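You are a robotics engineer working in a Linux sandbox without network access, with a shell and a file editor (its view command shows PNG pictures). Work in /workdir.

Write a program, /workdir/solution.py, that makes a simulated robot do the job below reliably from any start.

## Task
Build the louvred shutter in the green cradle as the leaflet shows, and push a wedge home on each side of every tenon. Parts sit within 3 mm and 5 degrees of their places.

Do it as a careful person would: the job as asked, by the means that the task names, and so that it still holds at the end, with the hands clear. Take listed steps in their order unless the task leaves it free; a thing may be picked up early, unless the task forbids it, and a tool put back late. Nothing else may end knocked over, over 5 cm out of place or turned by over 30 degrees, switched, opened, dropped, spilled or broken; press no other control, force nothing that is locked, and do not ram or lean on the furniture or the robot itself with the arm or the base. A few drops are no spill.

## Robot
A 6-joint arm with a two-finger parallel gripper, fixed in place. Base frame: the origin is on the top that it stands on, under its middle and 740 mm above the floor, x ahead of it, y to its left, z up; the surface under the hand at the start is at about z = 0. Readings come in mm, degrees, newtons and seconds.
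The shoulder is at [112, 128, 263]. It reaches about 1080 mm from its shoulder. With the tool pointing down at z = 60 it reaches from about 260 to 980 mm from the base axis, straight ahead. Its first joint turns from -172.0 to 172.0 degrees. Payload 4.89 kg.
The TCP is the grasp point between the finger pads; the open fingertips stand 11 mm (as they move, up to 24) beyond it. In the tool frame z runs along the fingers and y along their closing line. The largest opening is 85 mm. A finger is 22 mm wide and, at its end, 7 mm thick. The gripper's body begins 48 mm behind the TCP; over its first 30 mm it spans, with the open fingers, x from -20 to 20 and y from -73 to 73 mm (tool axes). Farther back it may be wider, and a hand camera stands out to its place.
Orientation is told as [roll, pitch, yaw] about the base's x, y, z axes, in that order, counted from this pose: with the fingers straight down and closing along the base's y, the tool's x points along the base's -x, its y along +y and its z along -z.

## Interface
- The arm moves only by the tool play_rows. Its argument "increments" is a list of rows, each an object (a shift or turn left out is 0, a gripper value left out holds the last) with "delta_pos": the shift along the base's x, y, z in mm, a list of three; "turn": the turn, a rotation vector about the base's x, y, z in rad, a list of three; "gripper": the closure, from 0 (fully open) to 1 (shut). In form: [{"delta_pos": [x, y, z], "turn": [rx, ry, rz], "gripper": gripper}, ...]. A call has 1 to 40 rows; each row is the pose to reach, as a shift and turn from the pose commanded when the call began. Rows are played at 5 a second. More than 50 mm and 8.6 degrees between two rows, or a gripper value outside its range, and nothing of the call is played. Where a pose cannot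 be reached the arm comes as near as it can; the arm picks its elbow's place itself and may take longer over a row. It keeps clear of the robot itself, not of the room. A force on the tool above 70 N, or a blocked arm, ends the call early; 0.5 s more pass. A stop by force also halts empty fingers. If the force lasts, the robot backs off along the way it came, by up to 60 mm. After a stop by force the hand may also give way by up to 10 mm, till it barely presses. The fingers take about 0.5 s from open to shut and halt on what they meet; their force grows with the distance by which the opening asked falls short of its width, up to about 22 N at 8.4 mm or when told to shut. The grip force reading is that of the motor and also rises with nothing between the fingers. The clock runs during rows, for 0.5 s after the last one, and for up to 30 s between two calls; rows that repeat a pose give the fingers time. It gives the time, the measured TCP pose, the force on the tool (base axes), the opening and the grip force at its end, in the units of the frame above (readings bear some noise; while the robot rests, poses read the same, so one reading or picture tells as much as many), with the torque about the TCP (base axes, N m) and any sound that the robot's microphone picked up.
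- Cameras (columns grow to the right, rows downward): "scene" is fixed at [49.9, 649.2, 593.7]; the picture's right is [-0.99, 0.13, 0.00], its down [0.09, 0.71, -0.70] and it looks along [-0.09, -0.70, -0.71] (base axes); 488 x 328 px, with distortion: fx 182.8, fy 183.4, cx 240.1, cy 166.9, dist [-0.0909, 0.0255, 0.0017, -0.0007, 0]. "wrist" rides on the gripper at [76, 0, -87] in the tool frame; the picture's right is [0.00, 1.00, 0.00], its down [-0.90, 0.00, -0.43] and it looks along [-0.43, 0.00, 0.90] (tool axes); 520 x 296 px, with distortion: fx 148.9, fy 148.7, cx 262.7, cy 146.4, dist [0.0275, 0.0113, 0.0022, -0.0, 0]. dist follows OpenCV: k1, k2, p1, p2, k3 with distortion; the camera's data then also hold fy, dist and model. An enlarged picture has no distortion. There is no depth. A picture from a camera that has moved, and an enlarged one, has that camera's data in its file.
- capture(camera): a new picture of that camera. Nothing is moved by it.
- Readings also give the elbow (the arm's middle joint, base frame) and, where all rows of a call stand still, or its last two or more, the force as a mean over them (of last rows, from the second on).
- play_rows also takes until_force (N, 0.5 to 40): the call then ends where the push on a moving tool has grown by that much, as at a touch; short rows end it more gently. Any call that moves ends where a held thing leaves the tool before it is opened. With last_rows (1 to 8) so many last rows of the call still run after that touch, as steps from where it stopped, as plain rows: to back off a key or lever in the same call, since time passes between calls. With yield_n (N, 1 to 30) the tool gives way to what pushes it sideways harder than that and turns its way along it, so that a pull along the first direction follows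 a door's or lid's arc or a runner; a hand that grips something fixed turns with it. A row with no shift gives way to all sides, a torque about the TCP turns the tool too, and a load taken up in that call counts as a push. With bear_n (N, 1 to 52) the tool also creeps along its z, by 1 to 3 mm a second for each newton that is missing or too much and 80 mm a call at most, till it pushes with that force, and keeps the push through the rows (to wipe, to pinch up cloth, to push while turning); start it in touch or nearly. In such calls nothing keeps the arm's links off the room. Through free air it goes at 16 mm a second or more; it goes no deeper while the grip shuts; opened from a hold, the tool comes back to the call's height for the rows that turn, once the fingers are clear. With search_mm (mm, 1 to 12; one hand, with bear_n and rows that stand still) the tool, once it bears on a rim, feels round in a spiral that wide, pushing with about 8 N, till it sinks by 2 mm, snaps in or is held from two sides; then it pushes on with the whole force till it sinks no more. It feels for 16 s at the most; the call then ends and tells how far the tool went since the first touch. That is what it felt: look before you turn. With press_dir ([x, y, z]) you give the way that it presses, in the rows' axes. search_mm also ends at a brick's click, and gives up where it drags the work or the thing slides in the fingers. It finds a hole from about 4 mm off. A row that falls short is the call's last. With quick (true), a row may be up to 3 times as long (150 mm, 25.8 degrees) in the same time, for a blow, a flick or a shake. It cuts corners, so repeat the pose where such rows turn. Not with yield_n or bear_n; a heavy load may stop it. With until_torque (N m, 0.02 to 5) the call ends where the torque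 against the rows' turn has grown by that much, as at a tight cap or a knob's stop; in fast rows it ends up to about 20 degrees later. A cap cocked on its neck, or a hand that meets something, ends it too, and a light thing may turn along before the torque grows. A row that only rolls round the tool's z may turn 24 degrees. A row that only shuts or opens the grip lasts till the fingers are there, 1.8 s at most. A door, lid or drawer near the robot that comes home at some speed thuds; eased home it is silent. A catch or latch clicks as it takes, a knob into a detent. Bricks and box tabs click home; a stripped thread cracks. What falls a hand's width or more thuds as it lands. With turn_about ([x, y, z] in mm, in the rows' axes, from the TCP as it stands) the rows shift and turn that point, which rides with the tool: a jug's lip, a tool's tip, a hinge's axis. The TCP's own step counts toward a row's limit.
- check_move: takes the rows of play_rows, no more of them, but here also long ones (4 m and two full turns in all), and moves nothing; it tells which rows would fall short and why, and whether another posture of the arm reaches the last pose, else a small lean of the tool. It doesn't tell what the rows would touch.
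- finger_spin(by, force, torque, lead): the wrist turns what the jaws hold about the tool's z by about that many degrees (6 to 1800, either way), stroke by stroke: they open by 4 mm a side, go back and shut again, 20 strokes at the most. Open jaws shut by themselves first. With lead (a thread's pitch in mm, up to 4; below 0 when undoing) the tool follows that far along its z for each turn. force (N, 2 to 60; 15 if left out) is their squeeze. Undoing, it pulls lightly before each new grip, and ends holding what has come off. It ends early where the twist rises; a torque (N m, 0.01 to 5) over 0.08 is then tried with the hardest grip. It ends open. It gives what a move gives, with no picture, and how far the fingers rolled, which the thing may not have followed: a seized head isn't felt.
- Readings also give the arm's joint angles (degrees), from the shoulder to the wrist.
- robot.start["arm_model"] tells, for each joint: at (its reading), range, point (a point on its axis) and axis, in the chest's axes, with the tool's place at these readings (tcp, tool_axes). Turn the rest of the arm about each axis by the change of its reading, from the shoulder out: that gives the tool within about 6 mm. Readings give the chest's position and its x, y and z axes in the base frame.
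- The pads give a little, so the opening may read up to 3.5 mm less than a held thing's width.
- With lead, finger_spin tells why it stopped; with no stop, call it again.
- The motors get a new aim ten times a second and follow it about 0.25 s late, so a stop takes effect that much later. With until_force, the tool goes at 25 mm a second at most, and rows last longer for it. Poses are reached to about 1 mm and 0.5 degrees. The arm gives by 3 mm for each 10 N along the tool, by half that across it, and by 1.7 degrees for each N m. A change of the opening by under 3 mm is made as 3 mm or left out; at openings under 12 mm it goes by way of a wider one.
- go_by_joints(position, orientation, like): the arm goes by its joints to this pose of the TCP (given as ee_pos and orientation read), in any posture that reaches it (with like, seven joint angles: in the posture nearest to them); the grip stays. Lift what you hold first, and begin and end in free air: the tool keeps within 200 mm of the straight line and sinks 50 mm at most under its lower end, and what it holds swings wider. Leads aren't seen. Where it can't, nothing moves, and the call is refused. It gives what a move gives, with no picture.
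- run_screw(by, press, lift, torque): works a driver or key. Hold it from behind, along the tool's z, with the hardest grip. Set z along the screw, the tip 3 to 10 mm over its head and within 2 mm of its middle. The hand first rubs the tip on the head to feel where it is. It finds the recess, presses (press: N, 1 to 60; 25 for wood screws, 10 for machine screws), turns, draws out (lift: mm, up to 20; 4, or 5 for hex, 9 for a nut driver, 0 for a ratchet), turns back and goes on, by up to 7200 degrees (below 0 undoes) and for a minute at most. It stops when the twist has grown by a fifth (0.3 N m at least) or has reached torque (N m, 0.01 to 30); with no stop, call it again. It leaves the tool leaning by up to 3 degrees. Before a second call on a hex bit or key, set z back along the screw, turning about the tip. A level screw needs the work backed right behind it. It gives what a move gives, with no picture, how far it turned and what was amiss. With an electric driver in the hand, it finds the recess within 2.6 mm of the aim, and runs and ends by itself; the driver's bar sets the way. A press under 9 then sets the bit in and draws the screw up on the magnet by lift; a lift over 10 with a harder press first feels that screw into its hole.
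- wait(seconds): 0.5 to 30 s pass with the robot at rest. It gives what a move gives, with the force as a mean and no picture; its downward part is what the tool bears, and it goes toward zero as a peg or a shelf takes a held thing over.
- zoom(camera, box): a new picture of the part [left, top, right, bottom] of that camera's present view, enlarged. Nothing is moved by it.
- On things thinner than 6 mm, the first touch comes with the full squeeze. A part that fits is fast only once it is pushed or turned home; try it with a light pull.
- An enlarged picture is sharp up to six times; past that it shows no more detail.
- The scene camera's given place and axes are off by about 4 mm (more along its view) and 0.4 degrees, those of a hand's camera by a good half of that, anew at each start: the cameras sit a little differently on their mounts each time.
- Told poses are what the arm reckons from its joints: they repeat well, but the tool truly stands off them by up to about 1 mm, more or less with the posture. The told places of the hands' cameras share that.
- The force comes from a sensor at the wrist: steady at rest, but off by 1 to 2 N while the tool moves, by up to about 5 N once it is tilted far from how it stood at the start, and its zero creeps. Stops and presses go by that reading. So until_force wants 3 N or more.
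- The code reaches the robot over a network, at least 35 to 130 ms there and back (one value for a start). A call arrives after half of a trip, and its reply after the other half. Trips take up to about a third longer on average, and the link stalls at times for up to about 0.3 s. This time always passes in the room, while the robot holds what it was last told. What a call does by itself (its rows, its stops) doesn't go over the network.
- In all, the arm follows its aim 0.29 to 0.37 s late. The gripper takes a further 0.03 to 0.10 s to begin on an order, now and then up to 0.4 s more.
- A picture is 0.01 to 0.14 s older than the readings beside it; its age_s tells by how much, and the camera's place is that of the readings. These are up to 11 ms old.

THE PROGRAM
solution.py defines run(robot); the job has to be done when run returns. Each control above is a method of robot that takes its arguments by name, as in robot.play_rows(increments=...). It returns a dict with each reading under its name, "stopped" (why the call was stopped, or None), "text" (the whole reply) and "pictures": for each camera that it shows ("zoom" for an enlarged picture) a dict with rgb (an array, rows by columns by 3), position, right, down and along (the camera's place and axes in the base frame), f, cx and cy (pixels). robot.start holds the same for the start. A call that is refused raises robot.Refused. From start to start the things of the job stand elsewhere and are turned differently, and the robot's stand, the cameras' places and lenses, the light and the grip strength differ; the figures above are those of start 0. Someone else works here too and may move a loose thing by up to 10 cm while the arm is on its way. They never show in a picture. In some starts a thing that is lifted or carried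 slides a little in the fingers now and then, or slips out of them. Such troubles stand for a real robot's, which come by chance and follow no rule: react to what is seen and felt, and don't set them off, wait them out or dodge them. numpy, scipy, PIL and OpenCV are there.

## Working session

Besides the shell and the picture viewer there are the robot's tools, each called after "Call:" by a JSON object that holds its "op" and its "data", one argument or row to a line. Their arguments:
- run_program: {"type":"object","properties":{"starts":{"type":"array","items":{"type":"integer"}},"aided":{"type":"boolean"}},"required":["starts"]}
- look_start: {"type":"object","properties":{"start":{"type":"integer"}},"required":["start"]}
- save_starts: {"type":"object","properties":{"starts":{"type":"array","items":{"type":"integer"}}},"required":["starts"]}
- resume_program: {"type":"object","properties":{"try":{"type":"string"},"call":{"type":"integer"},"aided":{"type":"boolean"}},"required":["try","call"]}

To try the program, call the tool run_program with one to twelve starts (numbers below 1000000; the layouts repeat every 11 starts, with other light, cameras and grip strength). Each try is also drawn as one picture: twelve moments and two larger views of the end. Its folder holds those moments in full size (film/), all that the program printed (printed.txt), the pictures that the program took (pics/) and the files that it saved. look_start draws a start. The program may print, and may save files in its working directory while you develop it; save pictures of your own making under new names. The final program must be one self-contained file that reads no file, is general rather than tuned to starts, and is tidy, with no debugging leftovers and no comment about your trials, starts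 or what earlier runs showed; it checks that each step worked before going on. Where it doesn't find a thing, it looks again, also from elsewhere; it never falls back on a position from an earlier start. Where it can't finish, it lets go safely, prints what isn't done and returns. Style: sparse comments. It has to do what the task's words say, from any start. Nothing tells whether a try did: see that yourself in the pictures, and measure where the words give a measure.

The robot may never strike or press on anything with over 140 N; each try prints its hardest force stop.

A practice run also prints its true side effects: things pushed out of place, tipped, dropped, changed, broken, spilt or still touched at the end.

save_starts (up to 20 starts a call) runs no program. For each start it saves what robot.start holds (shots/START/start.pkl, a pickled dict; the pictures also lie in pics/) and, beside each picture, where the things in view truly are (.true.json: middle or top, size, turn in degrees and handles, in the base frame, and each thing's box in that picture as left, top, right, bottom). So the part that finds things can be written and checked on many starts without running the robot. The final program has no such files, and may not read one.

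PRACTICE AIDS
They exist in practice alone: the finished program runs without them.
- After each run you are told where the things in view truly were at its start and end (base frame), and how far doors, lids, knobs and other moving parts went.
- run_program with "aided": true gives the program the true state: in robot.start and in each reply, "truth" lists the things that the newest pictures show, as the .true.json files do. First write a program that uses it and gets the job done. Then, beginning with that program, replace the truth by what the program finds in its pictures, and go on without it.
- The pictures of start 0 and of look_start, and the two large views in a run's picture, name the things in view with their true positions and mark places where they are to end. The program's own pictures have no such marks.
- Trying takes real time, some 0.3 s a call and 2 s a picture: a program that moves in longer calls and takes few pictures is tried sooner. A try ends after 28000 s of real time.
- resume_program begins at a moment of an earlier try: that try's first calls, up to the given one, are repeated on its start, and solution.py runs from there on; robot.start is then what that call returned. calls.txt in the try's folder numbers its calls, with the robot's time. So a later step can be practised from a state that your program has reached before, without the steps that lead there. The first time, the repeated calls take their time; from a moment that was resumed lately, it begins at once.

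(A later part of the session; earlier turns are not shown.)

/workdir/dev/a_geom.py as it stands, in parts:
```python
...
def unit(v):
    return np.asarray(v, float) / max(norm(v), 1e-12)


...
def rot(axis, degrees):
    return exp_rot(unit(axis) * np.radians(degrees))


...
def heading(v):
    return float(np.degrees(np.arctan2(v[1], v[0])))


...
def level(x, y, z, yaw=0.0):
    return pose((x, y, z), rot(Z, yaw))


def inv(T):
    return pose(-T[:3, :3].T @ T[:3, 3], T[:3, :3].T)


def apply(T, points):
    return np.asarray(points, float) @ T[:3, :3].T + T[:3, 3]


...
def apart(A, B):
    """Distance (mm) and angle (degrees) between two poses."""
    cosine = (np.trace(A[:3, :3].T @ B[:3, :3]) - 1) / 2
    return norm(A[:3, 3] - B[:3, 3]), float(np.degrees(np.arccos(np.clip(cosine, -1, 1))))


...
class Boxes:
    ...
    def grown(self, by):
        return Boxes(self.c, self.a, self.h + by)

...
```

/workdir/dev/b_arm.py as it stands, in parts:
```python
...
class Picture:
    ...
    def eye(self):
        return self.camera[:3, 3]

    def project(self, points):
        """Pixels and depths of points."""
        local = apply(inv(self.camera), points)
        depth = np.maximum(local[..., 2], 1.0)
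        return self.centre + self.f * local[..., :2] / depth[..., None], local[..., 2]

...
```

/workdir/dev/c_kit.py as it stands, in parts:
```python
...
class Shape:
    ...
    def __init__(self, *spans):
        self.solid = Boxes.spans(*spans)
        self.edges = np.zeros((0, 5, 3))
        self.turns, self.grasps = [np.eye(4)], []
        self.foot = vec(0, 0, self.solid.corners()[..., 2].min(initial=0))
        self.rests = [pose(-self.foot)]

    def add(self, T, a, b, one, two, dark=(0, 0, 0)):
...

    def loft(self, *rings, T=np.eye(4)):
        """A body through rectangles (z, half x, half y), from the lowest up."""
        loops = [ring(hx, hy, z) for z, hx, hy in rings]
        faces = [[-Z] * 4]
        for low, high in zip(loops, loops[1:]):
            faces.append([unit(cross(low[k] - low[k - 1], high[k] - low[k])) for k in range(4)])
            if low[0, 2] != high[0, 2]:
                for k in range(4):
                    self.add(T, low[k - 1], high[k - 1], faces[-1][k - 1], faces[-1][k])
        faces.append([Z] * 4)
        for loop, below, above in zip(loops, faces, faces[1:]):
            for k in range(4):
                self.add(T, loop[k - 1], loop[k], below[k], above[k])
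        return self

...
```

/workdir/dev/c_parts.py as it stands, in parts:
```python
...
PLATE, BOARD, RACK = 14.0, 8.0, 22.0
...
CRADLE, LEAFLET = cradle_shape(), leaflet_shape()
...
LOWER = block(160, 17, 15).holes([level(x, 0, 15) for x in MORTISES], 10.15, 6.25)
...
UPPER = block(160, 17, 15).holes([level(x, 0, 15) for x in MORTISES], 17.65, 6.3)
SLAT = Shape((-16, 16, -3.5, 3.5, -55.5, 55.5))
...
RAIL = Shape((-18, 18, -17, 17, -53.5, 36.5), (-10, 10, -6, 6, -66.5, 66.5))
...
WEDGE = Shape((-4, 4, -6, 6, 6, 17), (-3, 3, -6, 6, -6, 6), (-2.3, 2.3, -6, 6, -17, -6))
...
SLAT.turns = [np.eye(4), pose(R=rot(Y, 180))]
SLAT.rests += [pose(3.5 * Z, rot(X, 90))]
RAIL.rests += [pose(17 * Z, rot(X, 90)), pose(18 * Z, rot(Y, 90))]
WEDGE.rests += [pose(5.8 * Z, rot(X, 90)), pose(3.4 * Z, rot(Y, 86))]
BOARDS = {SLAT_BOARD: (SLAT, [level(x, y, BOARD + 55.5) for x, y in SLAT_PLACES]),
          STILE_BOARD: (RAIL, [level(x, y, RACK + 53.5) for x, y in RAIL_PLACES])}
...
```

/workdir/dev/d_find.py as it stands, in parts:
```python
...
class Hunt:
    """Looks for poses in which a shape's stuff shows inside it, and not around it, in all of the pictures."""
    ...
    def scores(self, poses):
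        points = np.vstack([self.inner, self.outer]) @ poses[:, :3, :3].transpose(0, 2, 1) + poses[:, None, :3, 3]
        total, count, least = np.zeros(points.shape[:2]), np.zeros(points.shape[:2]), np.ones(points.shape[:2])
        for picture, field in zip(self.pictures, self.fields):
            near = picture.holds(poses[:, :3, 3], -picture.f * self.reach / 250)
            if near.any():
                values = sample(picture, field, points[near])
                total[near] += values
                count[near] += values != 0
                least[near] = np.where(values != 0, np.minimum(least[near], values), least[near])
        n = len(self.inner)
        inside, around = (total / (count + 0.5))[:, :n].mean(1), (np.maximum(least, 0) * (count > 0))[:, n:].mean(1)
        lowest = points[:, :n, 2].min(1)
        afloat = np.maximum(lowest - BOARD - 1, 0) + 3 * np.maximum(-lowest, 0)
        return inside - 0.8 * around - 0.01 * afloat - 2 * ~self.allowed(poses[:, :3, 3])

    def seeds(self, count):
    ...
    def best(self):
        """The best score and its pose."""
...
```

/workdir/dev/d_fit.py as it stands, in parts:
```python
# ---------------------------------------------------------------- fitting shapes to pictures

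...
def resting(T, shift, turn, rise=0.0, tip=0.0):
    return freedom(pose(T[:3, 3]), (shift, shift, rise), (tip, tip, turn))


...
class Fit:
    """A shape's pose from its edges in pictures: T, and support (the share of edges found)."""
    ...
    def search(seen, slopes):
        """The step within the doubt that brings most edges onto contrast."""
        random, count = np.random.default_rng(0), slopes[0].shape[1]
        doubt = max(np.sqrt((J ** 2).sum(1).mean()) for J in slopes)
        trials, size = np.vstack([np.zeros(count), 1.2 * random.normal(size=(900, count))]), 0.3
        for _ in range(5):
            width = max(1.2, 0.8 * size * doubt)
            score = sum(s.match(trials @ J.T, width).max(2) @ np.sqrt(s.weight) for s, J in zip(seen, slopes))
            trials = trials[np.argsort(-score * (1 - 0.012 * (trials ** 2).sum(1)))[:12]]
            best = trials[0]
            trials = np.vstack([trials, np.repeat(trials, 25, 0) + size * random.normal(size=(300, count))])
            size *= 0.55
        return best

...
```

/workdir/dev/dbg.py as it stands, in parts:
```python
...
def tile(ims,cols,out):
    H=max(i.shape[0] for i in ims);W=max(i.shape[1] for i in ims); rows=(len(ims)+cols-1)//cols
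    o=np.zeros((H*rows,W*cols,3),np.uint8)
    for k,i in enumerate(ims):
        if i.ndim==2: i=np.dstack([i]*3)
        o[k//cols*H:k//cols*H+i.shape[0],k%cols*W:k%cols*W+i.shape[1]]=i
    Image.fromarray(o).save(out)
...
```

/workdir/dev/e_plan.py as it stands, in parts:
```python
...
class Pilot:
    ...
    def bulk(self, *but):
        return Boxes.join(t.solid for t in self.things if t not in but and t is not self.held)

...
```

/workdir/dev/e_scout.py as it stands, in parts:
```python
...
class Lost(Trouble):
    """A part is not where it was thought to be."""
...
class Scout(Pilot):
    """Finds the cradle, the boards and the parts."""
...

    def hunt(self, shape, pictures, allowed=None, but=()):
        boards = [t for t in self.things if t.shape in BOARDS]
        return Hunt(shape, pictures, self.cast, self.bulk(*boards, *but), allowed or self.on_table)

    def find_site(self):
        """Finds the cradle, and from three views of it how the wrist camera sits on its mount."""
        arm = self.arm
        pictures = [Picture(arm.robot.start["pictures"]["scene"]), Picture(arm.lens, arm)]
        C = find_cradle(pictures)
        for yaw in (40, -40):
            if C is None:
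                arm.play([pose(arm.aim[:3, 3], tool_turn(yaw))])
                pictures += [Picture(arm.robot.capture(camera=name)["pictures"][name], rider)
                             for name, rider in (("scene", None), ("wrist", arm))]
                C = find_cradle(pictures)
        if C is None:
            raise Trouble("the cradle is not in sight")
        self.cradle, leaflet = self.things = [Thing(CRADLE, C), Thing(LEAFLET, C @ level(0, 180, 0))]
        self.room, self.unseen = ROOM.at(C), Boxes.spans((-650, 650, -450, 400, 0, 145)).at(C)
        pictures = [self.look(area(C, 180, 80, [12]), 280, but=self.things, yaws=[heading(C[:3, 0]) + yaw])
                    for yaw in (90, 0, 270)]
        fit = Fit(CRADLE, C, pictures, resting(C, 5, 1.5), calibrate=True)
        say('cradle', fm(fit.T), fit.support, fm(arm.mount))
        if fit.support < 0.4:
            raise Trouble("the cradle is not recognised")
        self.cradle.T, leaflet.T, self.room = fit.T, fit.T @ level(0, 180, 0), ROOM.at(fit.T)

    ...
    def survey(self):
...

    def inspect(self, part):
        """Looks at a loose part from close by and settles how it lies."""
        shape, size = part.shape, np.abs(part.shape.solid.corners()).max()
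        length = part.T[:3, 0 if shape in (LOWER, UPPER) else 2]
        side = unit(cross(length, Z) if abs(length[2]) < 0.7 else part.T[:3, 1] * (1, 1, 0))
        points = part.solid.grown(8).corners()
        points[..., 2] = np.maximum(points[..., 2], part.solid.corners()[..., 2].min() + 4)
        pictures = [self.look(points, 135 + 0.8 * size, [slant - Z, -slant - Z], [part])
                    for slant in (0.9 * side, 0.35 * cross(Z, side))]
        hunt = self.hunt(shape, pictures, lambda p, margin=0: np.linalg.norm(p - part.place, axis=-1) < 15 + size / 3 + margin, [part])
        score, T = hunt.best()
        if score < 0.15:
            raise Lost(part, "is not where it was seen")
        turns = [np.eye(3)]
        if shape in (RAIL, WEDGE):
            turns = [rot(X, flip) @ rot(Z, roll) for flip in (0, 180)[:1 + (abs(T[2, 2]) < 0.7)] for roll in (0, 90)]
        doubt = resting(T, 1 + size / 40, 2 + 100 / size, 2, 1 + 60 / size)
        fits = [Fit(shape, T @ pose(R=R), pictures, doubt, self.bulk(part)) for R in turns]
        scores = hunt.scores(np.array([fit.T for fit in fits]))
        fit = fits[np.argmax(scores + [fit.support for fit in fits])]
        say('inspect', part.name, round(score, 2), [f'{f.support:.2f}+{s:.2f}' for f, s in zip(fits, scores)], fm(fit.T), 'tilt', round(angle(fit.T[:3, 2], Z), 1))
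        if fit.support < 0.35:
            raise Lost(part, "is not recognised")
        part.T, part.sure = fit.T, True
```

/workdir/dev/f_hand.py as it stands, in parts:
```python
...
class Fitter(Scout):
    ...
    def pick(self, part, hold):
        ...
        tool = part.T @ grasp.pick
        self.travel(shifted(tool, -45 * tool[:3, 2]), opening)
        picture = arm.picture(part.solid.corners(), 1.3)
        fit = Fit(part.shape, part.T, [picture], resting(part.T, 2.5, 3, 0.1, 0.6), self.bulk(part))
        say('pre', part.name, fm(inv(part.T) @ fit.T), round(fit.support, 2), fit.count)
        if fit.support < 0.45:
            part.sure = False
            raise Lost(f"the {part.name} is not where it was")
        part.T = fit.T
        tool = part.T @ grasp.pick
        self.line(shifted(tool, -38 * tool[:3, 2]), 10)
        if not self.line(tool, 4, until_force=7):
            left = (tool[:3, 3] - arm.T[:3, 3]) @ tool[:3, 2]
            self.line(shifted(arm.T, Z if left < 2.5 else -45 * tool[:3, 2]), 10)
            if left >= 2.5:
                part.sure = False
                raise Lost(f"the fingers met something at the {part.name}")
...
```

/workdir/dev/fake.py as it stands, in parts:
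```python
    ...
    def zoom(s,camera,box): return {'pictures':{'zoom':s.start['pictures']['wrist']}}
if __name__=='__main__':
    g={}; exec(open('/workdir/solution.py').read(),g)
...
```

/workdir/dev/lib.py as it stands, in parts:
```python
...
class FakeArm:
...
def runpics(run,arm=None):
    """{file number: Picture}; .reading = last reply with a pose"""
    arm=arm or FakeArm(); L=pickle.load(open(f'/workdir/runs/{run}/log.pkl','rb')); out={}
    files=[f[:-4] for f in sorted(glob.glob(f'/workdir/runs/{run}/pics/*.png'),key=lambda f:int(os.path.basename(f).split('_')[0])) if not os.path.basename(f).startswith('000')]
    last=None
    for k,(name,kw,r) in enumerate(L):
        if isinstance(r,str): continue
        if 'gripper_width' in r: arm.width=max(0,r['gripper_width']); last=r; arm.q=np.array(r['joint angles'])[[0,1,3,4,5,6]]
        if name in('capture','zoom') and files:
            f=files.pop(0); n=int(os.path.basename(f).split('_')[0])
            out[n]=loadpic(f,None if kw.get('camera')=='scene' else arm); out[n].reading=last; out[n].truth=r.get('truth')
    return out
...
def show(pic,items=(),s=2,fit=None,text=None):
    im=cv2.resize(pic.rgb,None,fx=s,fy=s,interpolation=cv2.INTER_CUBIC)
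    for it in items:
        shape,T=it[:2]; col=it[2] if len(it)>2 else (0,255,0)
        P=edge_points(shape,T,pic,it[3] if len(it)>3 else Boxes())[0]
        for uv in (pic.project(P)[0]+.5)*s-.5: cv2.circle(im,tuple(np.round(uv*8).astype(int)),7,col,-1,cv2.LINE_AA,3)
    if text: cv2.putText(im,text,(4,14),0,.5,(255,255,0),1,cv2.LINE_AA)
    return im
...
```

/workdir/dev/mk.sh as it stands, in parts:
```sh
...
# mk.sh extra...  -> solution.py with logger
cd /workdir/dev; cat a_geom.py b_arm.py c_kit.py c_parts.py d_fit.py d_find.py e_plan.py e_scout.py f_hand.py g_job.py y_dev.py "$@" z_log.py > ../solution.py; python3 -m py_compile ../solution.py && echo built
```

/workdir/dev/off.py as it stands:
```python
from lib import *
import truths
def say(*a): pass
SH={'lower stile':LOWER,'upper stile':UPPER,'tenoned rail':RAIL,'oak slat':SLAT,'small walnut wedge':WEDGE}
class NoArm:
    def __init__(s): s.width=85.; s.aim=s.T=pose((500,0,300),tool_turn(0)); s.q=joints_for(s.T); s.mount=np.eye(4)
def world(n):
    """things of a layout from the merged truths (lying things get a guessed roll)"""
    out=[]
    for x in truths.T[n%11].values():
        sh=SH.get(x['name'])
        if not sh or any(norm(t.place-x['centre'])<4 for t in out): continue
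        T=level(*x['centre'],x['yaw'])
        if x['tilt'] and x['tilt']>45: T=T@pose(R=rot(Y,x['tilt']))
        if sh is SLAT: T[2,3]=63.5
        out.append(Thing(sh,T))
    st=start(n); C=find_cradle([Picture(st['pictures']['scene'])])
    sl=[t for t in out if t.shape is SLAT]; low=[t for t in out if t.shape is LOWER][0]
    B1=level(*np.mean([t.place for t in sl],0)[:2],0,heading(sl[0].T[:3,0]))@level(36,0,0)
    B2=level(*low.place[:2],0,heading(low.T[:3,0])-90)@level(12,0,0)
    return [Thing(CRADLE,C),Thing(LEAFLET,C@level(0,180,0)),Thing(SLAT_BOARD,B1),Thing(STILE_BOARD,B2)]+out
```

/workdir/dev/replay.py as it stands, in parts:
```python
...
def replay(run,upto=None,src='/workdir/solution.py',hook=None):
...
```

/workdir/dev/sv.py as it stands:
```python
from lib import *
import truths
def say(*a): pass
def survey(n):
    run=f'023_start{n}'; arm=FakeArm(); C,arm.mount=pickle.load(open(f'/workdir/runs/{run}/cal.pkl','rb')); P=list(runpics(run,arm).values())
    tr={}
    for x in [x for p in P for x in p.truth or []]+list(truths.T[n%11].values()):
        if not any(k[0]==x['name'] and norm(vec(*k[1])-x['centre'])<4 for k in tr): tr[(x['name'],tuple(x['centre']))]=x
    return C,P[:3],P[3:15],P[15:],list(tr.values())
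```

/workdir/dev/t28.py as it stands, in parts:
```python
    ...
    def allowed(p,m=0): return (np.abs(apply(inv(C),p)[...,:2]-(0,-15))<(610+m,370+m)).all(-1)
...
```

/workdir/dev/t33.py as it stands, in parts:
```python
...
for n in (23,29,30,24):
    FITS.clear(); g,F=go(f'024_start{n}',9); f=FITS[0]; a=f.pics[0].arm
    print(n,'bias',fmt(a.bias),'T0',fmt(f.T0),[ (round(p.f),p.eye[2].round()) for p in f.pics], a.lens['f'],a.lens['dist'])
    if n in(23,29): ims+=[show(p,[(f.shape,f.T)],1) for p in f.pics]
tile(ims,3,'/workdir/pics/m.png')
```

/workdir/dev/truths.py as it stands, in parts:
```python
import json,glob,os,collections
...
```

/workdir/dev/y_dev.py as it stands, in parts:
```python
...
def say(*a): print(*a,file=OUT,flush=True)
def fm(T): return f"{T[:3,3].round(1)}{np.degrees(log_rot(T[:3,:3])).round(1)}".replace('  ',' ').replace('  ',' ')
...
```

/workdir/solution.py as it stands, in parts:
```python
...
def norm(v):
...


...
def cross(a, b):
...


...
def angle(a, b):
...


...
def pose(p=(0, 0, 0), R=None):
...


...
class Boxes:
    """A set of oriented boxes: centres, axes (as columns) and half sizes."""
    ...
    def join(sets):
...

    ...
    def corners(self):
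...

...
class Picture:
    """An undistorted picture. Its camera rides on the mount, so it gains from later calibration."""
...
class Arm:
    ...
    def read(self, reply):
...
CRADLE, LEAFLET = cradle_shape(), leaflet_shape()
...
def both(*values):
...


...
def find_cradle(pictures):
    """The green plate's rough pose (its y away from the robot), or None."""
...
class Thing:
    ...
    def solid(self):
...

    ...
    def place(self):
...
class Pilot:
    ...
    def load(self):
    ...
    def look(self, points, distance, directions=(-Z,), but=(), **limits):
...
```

```bash
cd /workdir/dev; cp ../solution.py sol024.py; python3 - <<'E'
s=open('d_fit.py').read()
s=s.replace('''        for _ in range(5):
            width = max(1.2, 0.8 * size * doubt)''','''        for _ in range(7):
            width = max(1.2, 0.8 * size * doubt)''').replace("size *= 0.55","size *= 0.68").replace("[:12]]","[:20]]").replace("np.repeat(trials, 25, 0)","np.repeat(trials, 15, 0)")
open('d_fit.py','w').write(s)
s=open('e_scout.py').read()
s=s.replace('''        fit = Fit(CRADLE, C, pictures, resting(C, 5, 1.5), calibrate=True)
''','''        tries = []
        for depth in [0] + both(2, 4.5, 7):
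            arm.mount = pose(depth * Z)
            tries.append((Fit(CRADLE, C, pictures, resting(C, 5, 1.5), calibrate=True), arm.mount))
        fit, arm.mount = max(tries, key=lambda option: option[0].support)
''')
s=s.replace('''        pictures = [self.look(points, 135 + 0.8 * size, [slant - Z, -slant - Z], [part])
                    for slant in (0.9 * side, 0.35 * cross(Z, side))]
''','''        self.recognise(part, [self.look(points, 135 + 0.8 * size, [slant - Z, -slant - Z], [part])
                              for slant in (0.9 * side, 0.35 * cross(Z, side))])

    def recognise(self, part, pictures):
        shape, size = part.shape, np.abs(part.shape.solid.corners()).max()
''')
open('e_scout.py','w').write(s)
E
cat > t35.py <<'E'
# collect inspection inputs from runs 024
from replay import *
import sys
out={}
for n in (23,24,28,29,30,32):
    rec=[]; S={}
    def hook(g):
        H=g['Scout'].hunt
        def hunt(s,shape,pictures,allowed=None,but=()):
            S['p']=s
            nm=lambda sh:[k for k,v in g.items() if v is sh][0]
            if but: rec.append((nm(shape),but[0].T.copy(),[dict(vars(p),arm=None,cache={},hand=vars(p.hand),body=vars(p.body)) for p in pictures],[(nm(t.shape),t.T.copy()) for t in s.things if t is not but[0]],s.cast))
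            return H(s,shape,pictures,allowed,but)
        g['Scout'].hunt=hunt
    replay(f'024_start{n}',src='/workdir/dev/sol024.py',hook=hook); out[n]=rec
pickle.dump(out,open('/workdir/dev/insp.pkl','wb'))
E
OMP_NUM_THREADS=1 python3 t35.py
cat > t36.py <<'E'
from sv import *
import lib
from multiprocessing import Pool
D=pickle.load(open('insp.pkl','rb'))
def mount_of(n):
    run=f'024_start{n}'; arm=FakeArm(); P=list(runpics(run,arm).values())[:3]; C=find_cradle([Picture(pickle.load(open(f'/workdir/runs/{run}/log.pkl','rb'))[0][2]['pictures']['scene'])]); tr=[]
    for z in [0]+both(2,4.5,7):
        arm.mount=pose(z*Z); tr.append((Fit(CRADLE,C,P,resting(C,5,1.5),calibrate=True).support,arm.mount))
    print(n,np.round([t[0] for t in tr],2)); return max(tr,key=lambda t:t[0])[1]
if not os.path.exists('mounts.pkl'): pickle.dump({n:mount_of(n) for n in D},open('mounts.pkl','wb'))
M=pickle.load(open('mounts.pkl','rb'))
def case(n,k):
    sh,T,ps,things,cast=D[n][k]; arm=FakeArm(); arm.mount=M[n]; P=[]
    for d in ps:
        p=Picture.__new__(Picture); vars(p).update(d,arm=arm,cache={}); p.hand=Boxes(*d['hand'].values()); p.body=Boxes(*d['body'].values()); P.append(p)
    s=Scout(arm); s.things=[Thing(globals()[a],b) for a,b in things]; s.cradle=s.things[0]; s.cast=cast
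    part=Thing(globals()[sh],T); return s,part,P
def one(a):
    n,k=a; s,part,P=case(n,k); out=[]; lib.say=lambda *a: out.append(str(a[2])+' '+' '.join(a[3])); lib.fm=lambda T:''
    try: s.recognise(part,P)
    except Lost as e: out.append('LOST')
    c=[x for x in truths.T[n%11].values() if part.name in x['name'] and 'board' not in x['name']]; x=min(c,key=lambda x:norm(part.place-x['centre'])); d=part.place-x['centre']
    return f"{n}.{k} {part.name[0]} {' '.join(out).replace('0.','.')} {d.round(1) if norm(d)<15 else part.place.round(1)} t{angle(part.T[:3,2],Z):.0f}".replace('  ',' ')
if __name__=='__main__':
    cv2.setNumThreads(1)
    for l in Pool(2).map(one,[(n,k) for n in D for k in range(len(D[n])) if D[n][k][0] in sys.argv[1:]]): print(l)
E
OMP_NUM_THREADS=1 python3 t36.py LOWER RAIL WEDGE
```

```text
stopped: TypeError cannot unpack non-iterable int object
stopped: TypeError cannot unpack non-iterable int object
stopped: TypeError cannot unpack non-iterable int object
stopped: TypeError cannot unpack non-iterable int object
stopped: TypeError cannot unpack non-iterable int object
stopped: TypeError cannot unpack non-iterable int object
23 [0.8  0.8  0.8  0.8  0.8  0.64 0.8 ]
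24 [0.79 0.79 0.79 0.79 0.79 0.79 0.79]
28 [0.77 0.77 0.77 0.77 0.77 0.77 0.77]
29 [0.77 0.77 0.77 0.77 0.77 0.58 0.77]
30 [0.81 0.64 0.81 0.66 0.81 0.66 0.81]
32 [0.75 0.75 0.75 0.75 0.75 0.75 0.75]
28.0 l .6 .85+.60 [ 0.8 -0.6 -0.3] t0
30.0 l .7 .86+.68 [ 0. -0.2 0.3] t1Traceback (most recent call last):
  File "/workdir/dev/replay.py", line 28, in replay
    try: g['_run'](r)
         ~~~~~~~~~^^^
  File "/workdir/dev/sol024.py", line 1522, in run
    try: p.inspect(t); say('   ',truth_of(t))
                                 ~~~~~~~~^^^
  File "/workdir/dev/sol024.py", line 1513, in truth_of
    c=[x for n,k,r in LOG._log if isinstance(r,dict) for x in r.get('truth') or [] if part.name in x['name'] and 'board' not in x['name']]
             ^^^^^
TypeError: cannot unpack non-iterable int object
Traceback (most recent call last):
  File "/workdir/dev/replay.py", line 28, in replay
    try: g['_run'](r)
         ~~~~~~~~~^^^
  File "/workdir/dev/sol024.py", line 1522, in run
    try: p.inspect(t); say('   ',truth_of(t))
                                 ~~~~~~~~^^^
  File "/workdir/dev/sol024.py", line 1513, in truth_of
    c=[x for n,k,r in LOG._log if isinstance(r,dict) for x in r.get('truth') or [] if part.name in x['name'] and 'board' not in x['name']]
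             ^^^^^
TypeError: cannot unpack non-iterable int object
Traceback (most recent call last):
  File "/workdir/dev/replay.py", line 28, in replay
    try: g['_run'](r)
         ~~~~~~~~~^^^
  File "/workdir/dev/sol024.py", line 1522, in run
    try: p.inspect(t); say('   ',truth_of(t))
                                 ~~~~~~~~^^^
  File "/workdir/dev/sol024.py", line 1513, in truth_of
    c=[x for n,k,r in LOG._log if isinstance(r,dict) for x in r.get('truth') or [] if part.name in x['name'] and 'board' not in x['name']]
             ^^^^^
TypeError: cannot unpack non-iterable int object
Traceback (most recent call last):
  File "/workdir/dev/replay.py", line 28, in replay
    try: g['_run'](r)
         ~~~~~~~~~^^^
  File "/workdir/dev/sol024.py", line 1522, in run
    try: p.inspect(t); say('   ',truth_of(t))
                                 ~~~~~~~~^^^
  File "/workdir/dev/sol024.py", line 1513, in truth_of
    c=[x for n,k,r in LOG._log if isinstance(r,dict) for x in r.get('truth') or [] if part.name in x['name'] and 'board' not in x['name']]
             ^^^^^
TypeError: cannot unpack non-iterable int object
Traceback (most recent call last):
  File "/workdir/dev/replay.py", line 28, in replay
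    try: g['_run'](r)
         ~~~~~~~~~^^^
  File "/workdir/dev/sol024.py", line 1522, in run
    try: p.inspect(t); say('   ',truth_of(t))
                                 ~~~~~~~~^^^
  File "/workdir/dev/sol024.py", line 1513, in truth_of
    c=[x for n,k,r in LOG._log if isinstance(r,dict) for x in r.get('truth') or [] if part.name in x['name'] and 'board' not in x['name']]
             ^^^^^
TypeError: cannot unpack non-iterable int object
Traceback (most recent call last):
  File "/workdir/dev/replay.py", line 28, in replay
    try: g['_run'](r)
         ~~~~~~~~~^^^
  File "/workdir/dev/sol024.py", line 1522, in run
    try: p.inspect(t); say('   ',truth_of(t))
                                 ~~~~~~~~^^^
  File "/workdir/dev/sol024.py", line 1513, in truth_of
    c=[x for n,k,r in LOG._log if isinstance(r,dict) for x in r.get('truth') or [] if part.name in x['name'] and 'board' not in x['name']]
             ^^^^^
TypeError: cannot unpack non-iterable int object
```

```bash
cd /workdir/dev; sed -i "s/        g\['Scout'\].hunt=hunt/        g['Scout'].hunt=hunt; g['truth_of']=lambda t:''/" t35.py; OMP_NUM_THREADS=1 python3 t35.py 2>&1 | grep stopped; OMP_NUM_THREADS=1 python3 t36.py RAIL WEDGE 2>&1 | tail -50
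```

```text
23.2 r .55 .60+.46 .78+.54 .43+.37 .52+.32 [ 0.6 -0.1 0.2] t90
23.3 w .8 .74+.80 .46+.39 [ 0.6 0.6 -0.2] t1
23.4 w .8 .77+.77 .45+.49 [ 393.3 -288.9  24.7] t0
23.5 w .77 .41+.67 .33+.36 [ 462.4 -244.1  24.9] t2
23.6 w .76 .69+.73 .45+.59 [ 0.4 -0.2 -1.6] t1
23.7 w .78 .73+.70 .39+.53 [-0.3 0.8 -0.9] t0
23.8 w .6 .77+.57 .54+.45 .64+.45 .44+.18 [0.1 0.2 0.2] t86
24.2 w .8 .77+.80 .43+.28 [-0.5 0.3 -0.2] t0
24.3 w .8 .79+.80 .39+.43 [667.2 -89.  24.4] t0
24.4 w .8 .75+.80 .42+.39 [ 0.3 0.4 -0.3] t1
24.5 w .79 .72+.77 .44+.31 [735. -37.5 17.3] t2
24.6 w .8 .75+.80 .43+.37 [ 0.2 -0. -0.2] t1
24.7 w .65 .46+-1.38 .40+-1.66 [639.3 104.1 23.5] t12
28.2 w .8 .69+.78 .39+.21 [ 337.1 -247.4  24.4] t0
28.3 w .79 .69+.77 .37+.21 [ 421.2 -222.2  25.7] t0
28.4 w .8 .80+.80 .43+.46 [ 0.3 -0.1 -0.8] t0
28.5 w .8 .79+.80 .40+.25 [ 0.6 -0.5 -0.5] t1
28.6 w .53 .34+.22 .30+.01 LOST [270.2 -94.  22.5] t4
28.7 w .61 .34+.48 .32+.30 LOST [-5.9 4.5 5.9] t5
28.8 w .75 .75+.68 .43+.35 [-0.5 0.5 -1.1] t2
29.2 r .61 .80+.60 .48+.41 .51+.46 .31+.22 [-0.6 0.7 0.1] t90
29.3 w .7 .26+.30 .31+.55 LOST [-0.1 0.3 -0.3] t6
29.4 w .8 .69+.80 .38+.19 [ 0.8 0.8 -0.1] t0
29.5 w .77 .52+.75 .33+.35 [ 427.1 -228.1  24.9] t1
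29.6 w .8 .70+.76 .40+.34 [ 346.8 -274.8  16.4] t0
29.7 w .79 .48+.67 .41+.49 [-0.6 -0. -2.5] t1
29.8 w .8 .72+.70 .38+.59 [ 488.5 -217.7  23.1] t1
30.2 r .53 .82+.56 .55+.43 .49+.41 .33+.24 [-0.4 0.6 0.7] t90
30.3 w .8 .75+.80 .32+.32 [-0.5 0.1 -0.5] t0
30.4 w .8 .78+.80 .42+.34 [ 0.1 -0.1 -0.8] t1
30.5 w .8 .77+.78 .40+.20 [-0.2 -0.3 -1.4] t1
30.6 w .76 .63+.69 .31+.63 [-0. -0.2 -0.6] t1
30.7 w .6 .66+.45 .44+.34 .73+.57 .46+.46 [ 738. -125.2  3.7] t87
30.8 w LOST [-18.9 398.6 25.6] t3
30.9 w .64 .42+.51 .35+-1.65 [577.5 88.2 13.7] t5
30.10 w .77 .71+.73 .27+.31 [ 0.3 0. -0.9] t1
32.2 w .79 .30+.68 .66+.67 [-1.  0.2 -4.1] t1
32.3 w .8 .68+.79 .42+.44 [ 0.9 -0.4 0.1] t1
32.4 w .79 .65+.77 .36+.42 [0.5 0.5 0. ] t1
32.5 w .76 .68+.71 .34+.48 [ 0.5 0.4 -1.1] t1
32.6 w .8 .69+.78 .42+.43 [ 0.6 -0.1 -0.8] t1
32.7 w .61 .47+.52 .38+.21 [ 571.2 -154.7  15.5] t5
```

```bash
cd /workdir/dev; cat > t37.py <<'E'
from t36 import *
ims=[]; lib.say=lambda *a:0; lib.fm=lambda T:''
for a in sys.argv[1:]:
    n,k=map(int,a.split('.')); s,part,P=case(n,k); c=part.place.copy()
    try: s.recognise(part,P)
    except Lost: pass
    for p in P:
        im=show(p,[(part.shape,part.T)],1); u,v=p.project(c)[0].astype(int); u=np.clip(u,130,390); im=np.ascontiguousarray(np.uint8(255*(im[:,u-130:u+130]/255)**.7)); r=unit(c-p.eye)
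        cv2.putText(im,f"{a} {angle(r,-Z):.0f} az{heading(r):.0f}",(4,14),0,.5,(255,255,0),1,cv2.LINE_AA); ims.append(im)
tile(ims,6,'/workdir/pics/m.png')
E
python3 t37.py 24.7 28.6 28.7 29.3 30.9 32.7 23.5 32.2 29.7
```

```text
(no output)
```

View /workdir/pics/m.png

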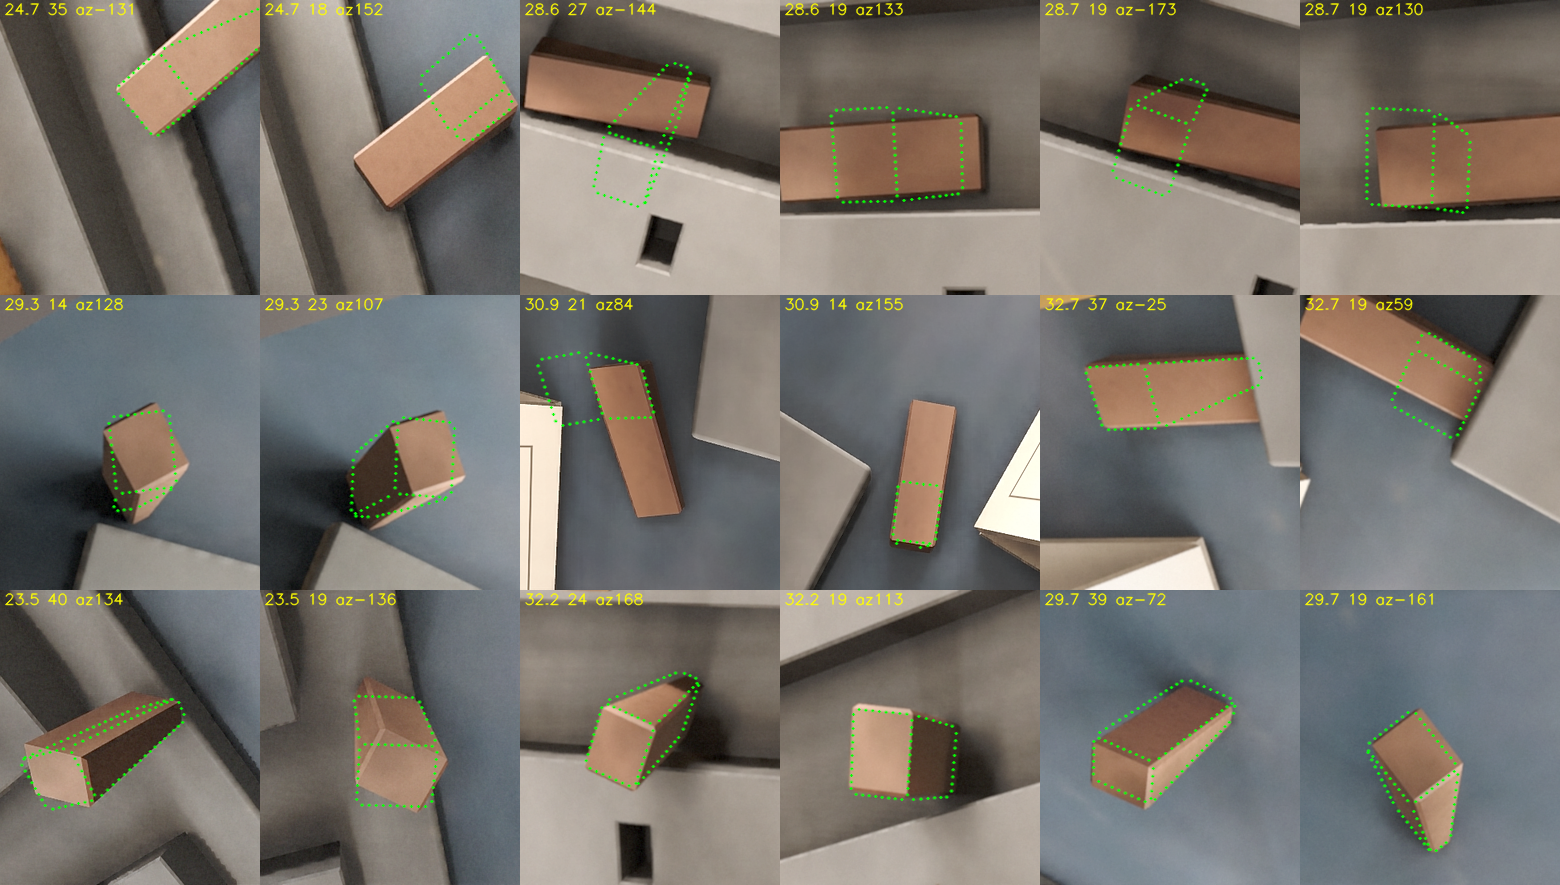

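```bash
cd /workdir/dev; python3 - <<'E'
s=open('c_kit.py').read()
s=s.replace("        self.turns, self.grasps = [np.eye(4)], []","        self.turns, self.grasps, self.hulls = [np.eye(4)], [], []")
s=s.replace('''    def loft(self, *rings, T=np.eye(4)):''','''    def loft(self, *rings):''')
s=s.replace('''        faces = [[-Z] * 4]
''','''        self.hulls.append(np.vstack(loops))
        T, faces = np.eye(4), [[-Z] * 4]
''')
open('c_kit.py','w').write(s)
s=open('c_parts.py').read()
s=s.replace('''SLAT.rests += [pose(3.5 * Z, rot(X, 90))]
RAIL.rests += [pose(17 * Z, rot(X, 90)), pose(18 * Z, rot(Y, 90))]
WEDGE.rests += [pose(5.8 * Z, rot(X, 90)), pose(3.4 * Z, rot(Y, 86))]
''','''for _side in (1, -1):
    SLAT.rests += [pose(3.5 * Z, rot(X, 90 * _side))]
    RAIL.rests += [pose(17 * Z, rot(X, 90 * _side)), pose(18 * Z, rot(Y, 90 * _side))]
    WEDGE.rests += [pose(5.8 * Z, rot(X, 90 * _side)), pose(3.4 * Z, rot(Y, 85.9 * _side))]
''')
open('c_parts.py','w').write(s)
s=open('d_find.py').read()
s=s.replace('''        lowest = points[:, :n, 2].min(1)
        afloat = np.maximum(lowest - BOARD - 1, 0) + 3 * np.maximum(-lowest, 0)
        return inside - 0.8 * around - 0.01 * afloat - 2 * ~self.allowed(poses[:, :3, 3])
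''','''        return inside - 0.8 * around - self.oddness(poses)

    def oddness(self, poses):
        lowest = (poses[:, 2, :3] @ self.inner.T).min(1) + poses[:, 2, 3]
        return 0.01 * np.maximum(lowest - BOARD - 1, 0) + 0.03 * np.maximum(-lowest, 0) + 2 * ~self.allowed(poses[:, :3, 3])
''')
s+='''

class Match(Hunt):
    """A hunt in close views, where the shape's outline has to cover its stuff."""

    def scores(self, poses):
        gain, total = np.zeros(len(poses)), 1.0
        for picture, field in zip(self.pictures, self.fields):
            small = cv2.resize(field, None, fx=0.5, fy=0.5, interpolation=cv2.INTER_AREA)
            total += np.maximum(small, 0).sum()
            hulls = [picture.project(hull @ poses[:, :3, :3].transpose(0, 2, 1) + poses[:, None, :3, 3])[0]
                     for hull in self.shape.hulls]
            for k, outlines in enumerate(zip(*[np.int32(4 * hull - 2) for hull in hulls])):
                mask = np.zeros(small.shape, np.uint8)
                for points in outlines:
                    cv2.fillConvexPoly(mask, cv2.convexHull(points), 1, shift=3)
                gain[k] += cv2.mean(small, mask)[0] * cv2.countNonZero(mask)
        return gain / total - self.oddness(poses)
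'''
open('d_find.py','w').write(s)
s=open('e_scout.py').read()
s=s.replace('''    def hunt(self, shape, pictures, allowed=None, but=()):
        boards = [t for t in self.things if t.shape in BOARDS]
        return Hunt(shape, pictures, self.cast, self.bulk(*boards, *but), allowed or self.on_table)
''','''    def boards(self):
        return [t for t in self.things if t.shape in BOARDS]

    def hunt(self, shape, pictures):
        return Hunt(shape, pictures, self.cast, self.bulk(*self.boards()), self.on_table)

    def floor(self, p):
        """The height of the table, board or cradle under a point."""
        boxes = Boxes.join(t.solid for t in self.boards() + [self.cradle])
        under = (np.abs(np.einsum("nij,ni->nj", boxes.a, p - boxes.c)) < boxes.h)[:, :2].all(1)
        return (boxes.c + boxes.h)[under, 2].max(initial=0)

    def at_rest(self, shape, T):
        """The nearest pose in which the shape rests flat on what is under it."""
        rest = max(shape.rests, key=lambda rest: rest[2, :3] @ T[2, :3])
        up = T[:3, :3] @ rest[2, :3]
        return pose((*T[:2, 3], self.floor(T[:3, 3]) + rest[2, 3]), rot(cross(up, Z), angle(up, Z)) @ T[:3, :3])
''')
old=s[s.index("    def recognise("):]
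new='''    def recognise(self, part, pictures):
        shape, size, others = part.shape, np.abs(part.shape.solid.corners()).max(), self.bulk(part)
        match = Match(shape, pictures, self.cast, self.bulk(part, *self.boards()),
                      lambda p, margin=0: np.linalg.norm(p - part.place, axis=-1) < 28 + size / 5 + margin)
        score, T = match.best()
        if score < 0.1:
            raise Lost(part, "is not where it was seen")
        turns = [np.eye(3)]
        if shape in (RAIL, WEDGE):
            turns = [rot(X, flip) @ rot(Z, roll) for flip in (0, 180)[:1 + (abs(T[2, 2]) < 0.7)] for roll in (0, 90)]
        shift, turn, fits = 1 + size / 40, 2 + 100 / size, []
        for R in turns:
            flat = self.at_rest(shape, T @ pose(R=R))
            fits += [Fit(shape, flat, pictures, resting(flat, 1.5 * shift, turn, 0.4), others),
                     Fit(shape, T @ pose(R=R), pictures, resting(T, shift, turn, 2, 1 + 60 / size), others)]
        scores = match.scores(np.array([fit.T for fit in fits]))
        fit = fits[np.argmax([fit.support - 0.06 * (k % 2) for k, fit in enumerate(fits)] + scores)]
        say('inspect', part.name, round(score, 2), [f'{f.support:.2f}+{s:.2f}' for f, s in zip(fits, scores)], fm(fit.T), 'tilt', round(angle(fit.T[:3, 2], Z), 1))
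        if fit.support < 0.4:
            raise Lost(part, "is not recognised")
        part.T, part.sure = fit.T, True


'''
s=s.replace(old,new)
open('e_scout.py','w').write(s)
s=open('t36.py').read()
s=s.replace("out.append(str(a[2])+' '+' '.join(a[3]))","out.append(str(a[2])+' '+' '.join(f'{k}:{v}' for k,v in sorted(enumerate(a[3]),key=lambda v:-eval(v[1]))[:3]))")
open('t36.py','w').write(s)
E
time OMP_NUM_THREADS=1 python3 t36.py RAIL WEDGE 2>&1 | tail -50
```

```text
23.2 r .43 0:.78+.43 1:.78+.43 2:.61+.40 [ 0.6 -0.  0.1] t90
23.3 w .96 0:.75+.96 1:.74+.91 3:.46+.57 [1. 0.5 0.4] t0
23.4 w .91 1:.77+.90 0:.76+.90 3:.47+.53 [ 393.2 -288.7  25. ] t0
23.5 w .96 0:.68+.93 1:.69+.92 3:.40+.78 [ 463.1 -243.8  24.1] t0
23.6 w .96 0:.68+.95 1:.69+.90 3:.42+.74 [ 0.4 0.1 -0.6] t0
23.7 w .92 0:.75+.92 1:.74+.90 3:.45+.64 [-0.3 0.4 -0.1] t0
23.8 w .95 0:.76+.94 1:.76+.94 5:.69+.85 [0.2 0. 0.5] t86
24.2 w .98 1:.77+.98 0:.76+.97 3:.43+.65 [-0.4 0.4 0. ] t0
24.3 w .98 0:.79+.98 1:.79+.97 3:.41+.58 [667.2 -89.1 24.5] t0
24.4 w .98 1:.75+.97 0:.73+.96 3:.40+.57 [ 0.6 0.4 -0. ] t0
24.5 w .95 0:.79+.95 1:.79+.95 3:.46+.59 [735.2 -36.9 17. ] t0
24.6 w .96 0:.74+.96 1:.75+.94 3:.43+.61 [-0. -0.1 -0.1] t0
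24.7 w .95 5:.80+.97 1:.67+.95 4:.68+.84 [0.9 0.1 0.8] t102
28.2 w .96 0:.69+.91 1:.69+.90 2:.40+.63 [ 337.3 -247.3  24.8] t0
28.3 w .94 0:.68+.94 1:.69+.93 3:.37+.61 [ 421.4 -222.1  25.4] t0
28.4 w .98 0:.80+.96 1:.80+.96 3:.44+.56 [ 0.2 -0.1 -0.6] t0
28.5 w .98 1:.79+.98 0:.79+.95 3:.42+.54 [ 0.5 -0.1 -0.1] t0
28.6 w .97 0:.70+.90 1:.62+.91 5:.67+.83 [ 0.9 -0.5 -0.1] t86
28.7 w .97 0:.66+.97 5:.62+.89 1:.60+.90 [ 0.5 -1.1 0.9] t86
28.8 w .88 1:.74+.84 3:.43+.55 2:.24+-.28 [-0.8 -0.2 0.2] t2
29.2 r .96 1:.80+.97 0:.80+.96 4:.51+.84 [-0.6 0.7 0.1] t90
29.3 w .95 0:.76+.94 1:.74+.91 2:.33+.61 [ 1.  0.6 -0.5] t0
29.4 w .93 0:.69+.90 1:.68+.90 3:.38+.54 [0.5 1. 0.1] t0
29.5 w .93 1:.50+.90 0:.47+.89 2:.32+.77 [ 427.3 -228.4  24.5] t0
29.6 w .96 0:.70+.93 1:.70+.92 3:.42+.63 [ 346.8 -274.7  16.8] t0
29.7 w .94 1:.71+.94 0:.57+.90 3:.41+.75 [-0.1 0.5 -0.7] t1
29.8 w .95 0:.62+.92 1:.61+.90 3:.39+.69 [ 488.3 -217.8  24.3] t0
30.2 r .93 0:.81+.92 1:.81+.92 2:.51+.88 [-0.4 0.5 0.4] t90
30.3 w .97 1:.75+.96 0:.73+.96 2:.35+.65 [-0.5 -0.2 -0.3] t0
30.4 w .98 1:.78+.97 0:.74+.97 3:.39+.66 [ 0.2 -0.1 0. ] t0
30.5 w .98 0:.81+.96 1:.77+.92 3:.44+.60 [ 0.3 -0.3 -0.6] t0
30.6 w .93 1:.65+.91 0:.63+.91 3:.34+.72 [-0.1 -0.5 -0.6] t0
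30.7 w .97 1:.77+.96 0:.77+.95 5:.63+.84 [ 738.1 -125.2  3.5] t86
30.8 w .24 1:.19+.21 3:.17+.15 2:.18+.09 LOST [-18.9 398.6 25.6] t3
30.9 w .96 1:.76+.93 0:.67+.93 4:.63+.91 [-0.5 0.4 -0.4] t88
30.10 w .96 0:.69+.95 1:.68+.92 3:.34+.67 [ 0.5 -0. -0.3] t0
32.2 w .96 0:.73+.95 1:.73+.92 2:.40+.74 [-0.1 -0.9 -0.9] t0
32.3 w .97 1:.68+.96 0:.67+.96 3:.42+.59 [1. 0. 0.1] t0
32.4 w .96 1:.61+.93 0:.59+.94 3:.36+.73 [ 0.7 0.5 -0.5] t0
32.5 w .94 0:.65+.93 1:.68+.90 3:.41+.58 [ 0.9 -0. -0.4] t0
32.6 w .94 0:.70+.94 1:.68+.92 3:.42+.69 [0.9 0.2 0.3] t0
32.7 w .9 1:.72+.88 0:.68+.89 5:.64+.81 [0.5 1.5 0.3] t86
real	0m17.594s
user	0m30.217s
sys	0m0.878s
```

```bash
cd /workdir/dev; python3 - <<'E'
s=open('e_scout.py').read()
old=s[s.index("    def inspect("):s.index("    def recognise(")]
new='''    def close_up(self, part, slant):
        """A picture from beside the part (or, with a small slant, from above one of its ends)."""
        length = part.T[:3, 0 if part.shape in (LOWER, UPPER) else 2]
        side = unit(cross(length, Z) if abs(length[2]) < 0.7 else part.T[:3, 1] * (1, 1, 0))
        side = slant * (side if slant > 0.5 else cross(Z, side))
        points = part.solid.grown(10).corners()
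        points[..., 2] = np.maximum(points[..., 2], part.solid.corners()[..., 2].min() + 4)
        return self.look(points, 135 + 0.8 * part.shape.size, [side - Z, -side - Z], [part])

    def inspect(self, part):
        """Looks at a loose part from close by and settles how it lies."""
        before, pictures = part.T, [self.close_up(part, 0.35), self.close_up(part, 0.9)]
        self.recognise(part, pictures)
        if abs(part.T[2, 2]) < 0.7 and abs(before[:3, 2] @ part.T[:3, 2]) < 0.9 or apart(before, part.T)[0] > 12:
            self.recognise(part, pictures + [self.close_up(part, 0.9)])
        part.sure = True

'''
s=s.replace(old,new).replace("part.shape, np.abs(part.shape.solid.corners()).max(), self.bulk(part)","part.shape, part.shape.size, self.bulk(part)").replace("part.T, part.sure = fit.T, True","part.T = fit.T")
open('e_scout.py','w').write(s)
s=open('c_kit.py').read()
s=s.replace("        self.rests = [pose(-self.foot)]\n","        self.rests, self.size = [pose(-self.foot)], np.abs(self.solid.corners()).max(initial=0)\n")
open('c_kit.py','w').write(s)
E
cat > t38.py <<'E'
from t36 import *
from off import world
lib.say=lambda *a:0; lib.fm=lambda T:''
nm=lambda sh:[k for k,v in vars(lib).items() if v is sh][0]
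def one(L):
    n=[m for m in D if m%11==L]
    if n:
        n=n[0]; got=[]
        for k in range(len(D[n])):
            s,part,P=case(n,k)
            try: s.recognise(part,P)
            except Lost: continue
            if all(norm(t.place-part.place)>5 for t in got): got.append(part)
        w=[t for t in s.things if t.shape not in (WEDGE,LOWER,UPPER) and not (t.shape is RAIL and t.place[2]<50)]+got
    else:
        C,cal,W,S,tr=survey(L+11); p=Scout(None); p.cradle=Thing(CRADLE,C); p.things=[p.cradle,Thing(LEAFLET,C@level(0,180,0))]
        q=[W,S]; p.scan=lambda *a:q.pop(0); p.seek=lambda *a:0; p.survey(); w=[]
        for t in p.things:
            if not t.sure and t.shape in (RAIL,WEDGE):
                c=[x for x in tr if t.name in x['name'] and norm(t.place-x['centre'])<15]
                if c:
                    x=c[0]; T0=t.T; t.T=level(*x['centre'],x['yaw'])
                    if x['tilt'] and x['tilt']>45:
                        t.T=pose(x['centre'],p.at_rest(t.shape,T0)[:3,:3]); t.T=p.at_rest(t.shape,t.T)
                elif apply(inv(C),t.place)[0]<0: continue
                else: t.T=p.at_rest(t.shape,t.T)
            w.append(t)
    print(L,[(t.name[0],*t.place.round().astype(int).tolist()) for t in w if t.shape is WEDGE or t.shape is RAIL and t.place[2]<70],len(w))
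    return [(nm(t.shape),t.T) for t in w]
cv2.setNumThreads(1)
pickle.dump(Pool(2).map(one,range(11)),open('worlds.pkl','wb'))
E
OMP_NUM_THREADS=1 python3 t38.py | tr -d "'"
```

```text
0 [(r, 238, 490, 67), (w, 538, -217, 25), (w, 656, 0, 25), (w, 567, -170, 25), (w, 706, 6, 25), (w, 345, -240, 17), (w, 629, 79, 25)] 23
1 [(r, 985, 208, 18), (w, 335, -240, 25), (w, 393, -289, 25), (w, 463, -244, 24), (w, 188, 134, 16), (w, 407, -319, 17), (w, 241, -182, 3)] 23
4 [(r, 987, 164, 17), (w, 235, -121, 25), (w, 255, -152, 25), (w, 309, -197, 25), (w, 486, -226, 25)] 21
5 [(w, 634, -72, 25), (w, 671, -136, 25), (w, 680, -21, 17), (w, 660, -166, 25), (w, 327, -193, 17), (w, 289, -248, 17)] 23
2 [(w, 572, -175, 25), (w, 667, -89, 25), (w, 512, -250, 25), (w, 735, -37, 17), (w, 261, -208, 17), (w, 632, 98, 9)] 23
3 [(r, 337, 461, 18), (w, 568, -224, 25), (w, 731, -66, 25), (w, 658, -71, 25), (w, 408, -305, 17), (w, 698, 30, 17)] 22
6 [(w, 337, -247, 25), (w, 421, -222, 25), (w, 436, -268, 24), (w, 248, 118, 17), (w, 264, -88, 11), (w, 292, -152, 25)] 23
7 [(r, 958, 206, 17), (w, 165, -71, 17), (w, 358, -236, 25), (w, 427, -228, 25), (w, 347, -275, 17), (w, 248, 104, 16), (w, 488, -218, 24)] 23
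8 [(r, 253, 463, 17), (w, 455, -291, 17), (w, 669, -130, 25), (w, 654, -173, 24), (w, 225, -274, 16), (w, 738, -125, 4), (w, 567, 93, 3)] 23
9 [(w, 585, -286, 25), (w, 734, -139, 25), (w, 736, -182, 17), (w, 801, -75, 17), (w, 436, -291, 17)] 22
10 [(w, 291, -94, 24), (w, 283, -211, 17), (w, 360, -264, 25), (w, 361, -166, 25), (w, 302, 119, 17), (w, 580, -158, 3)] 23
```

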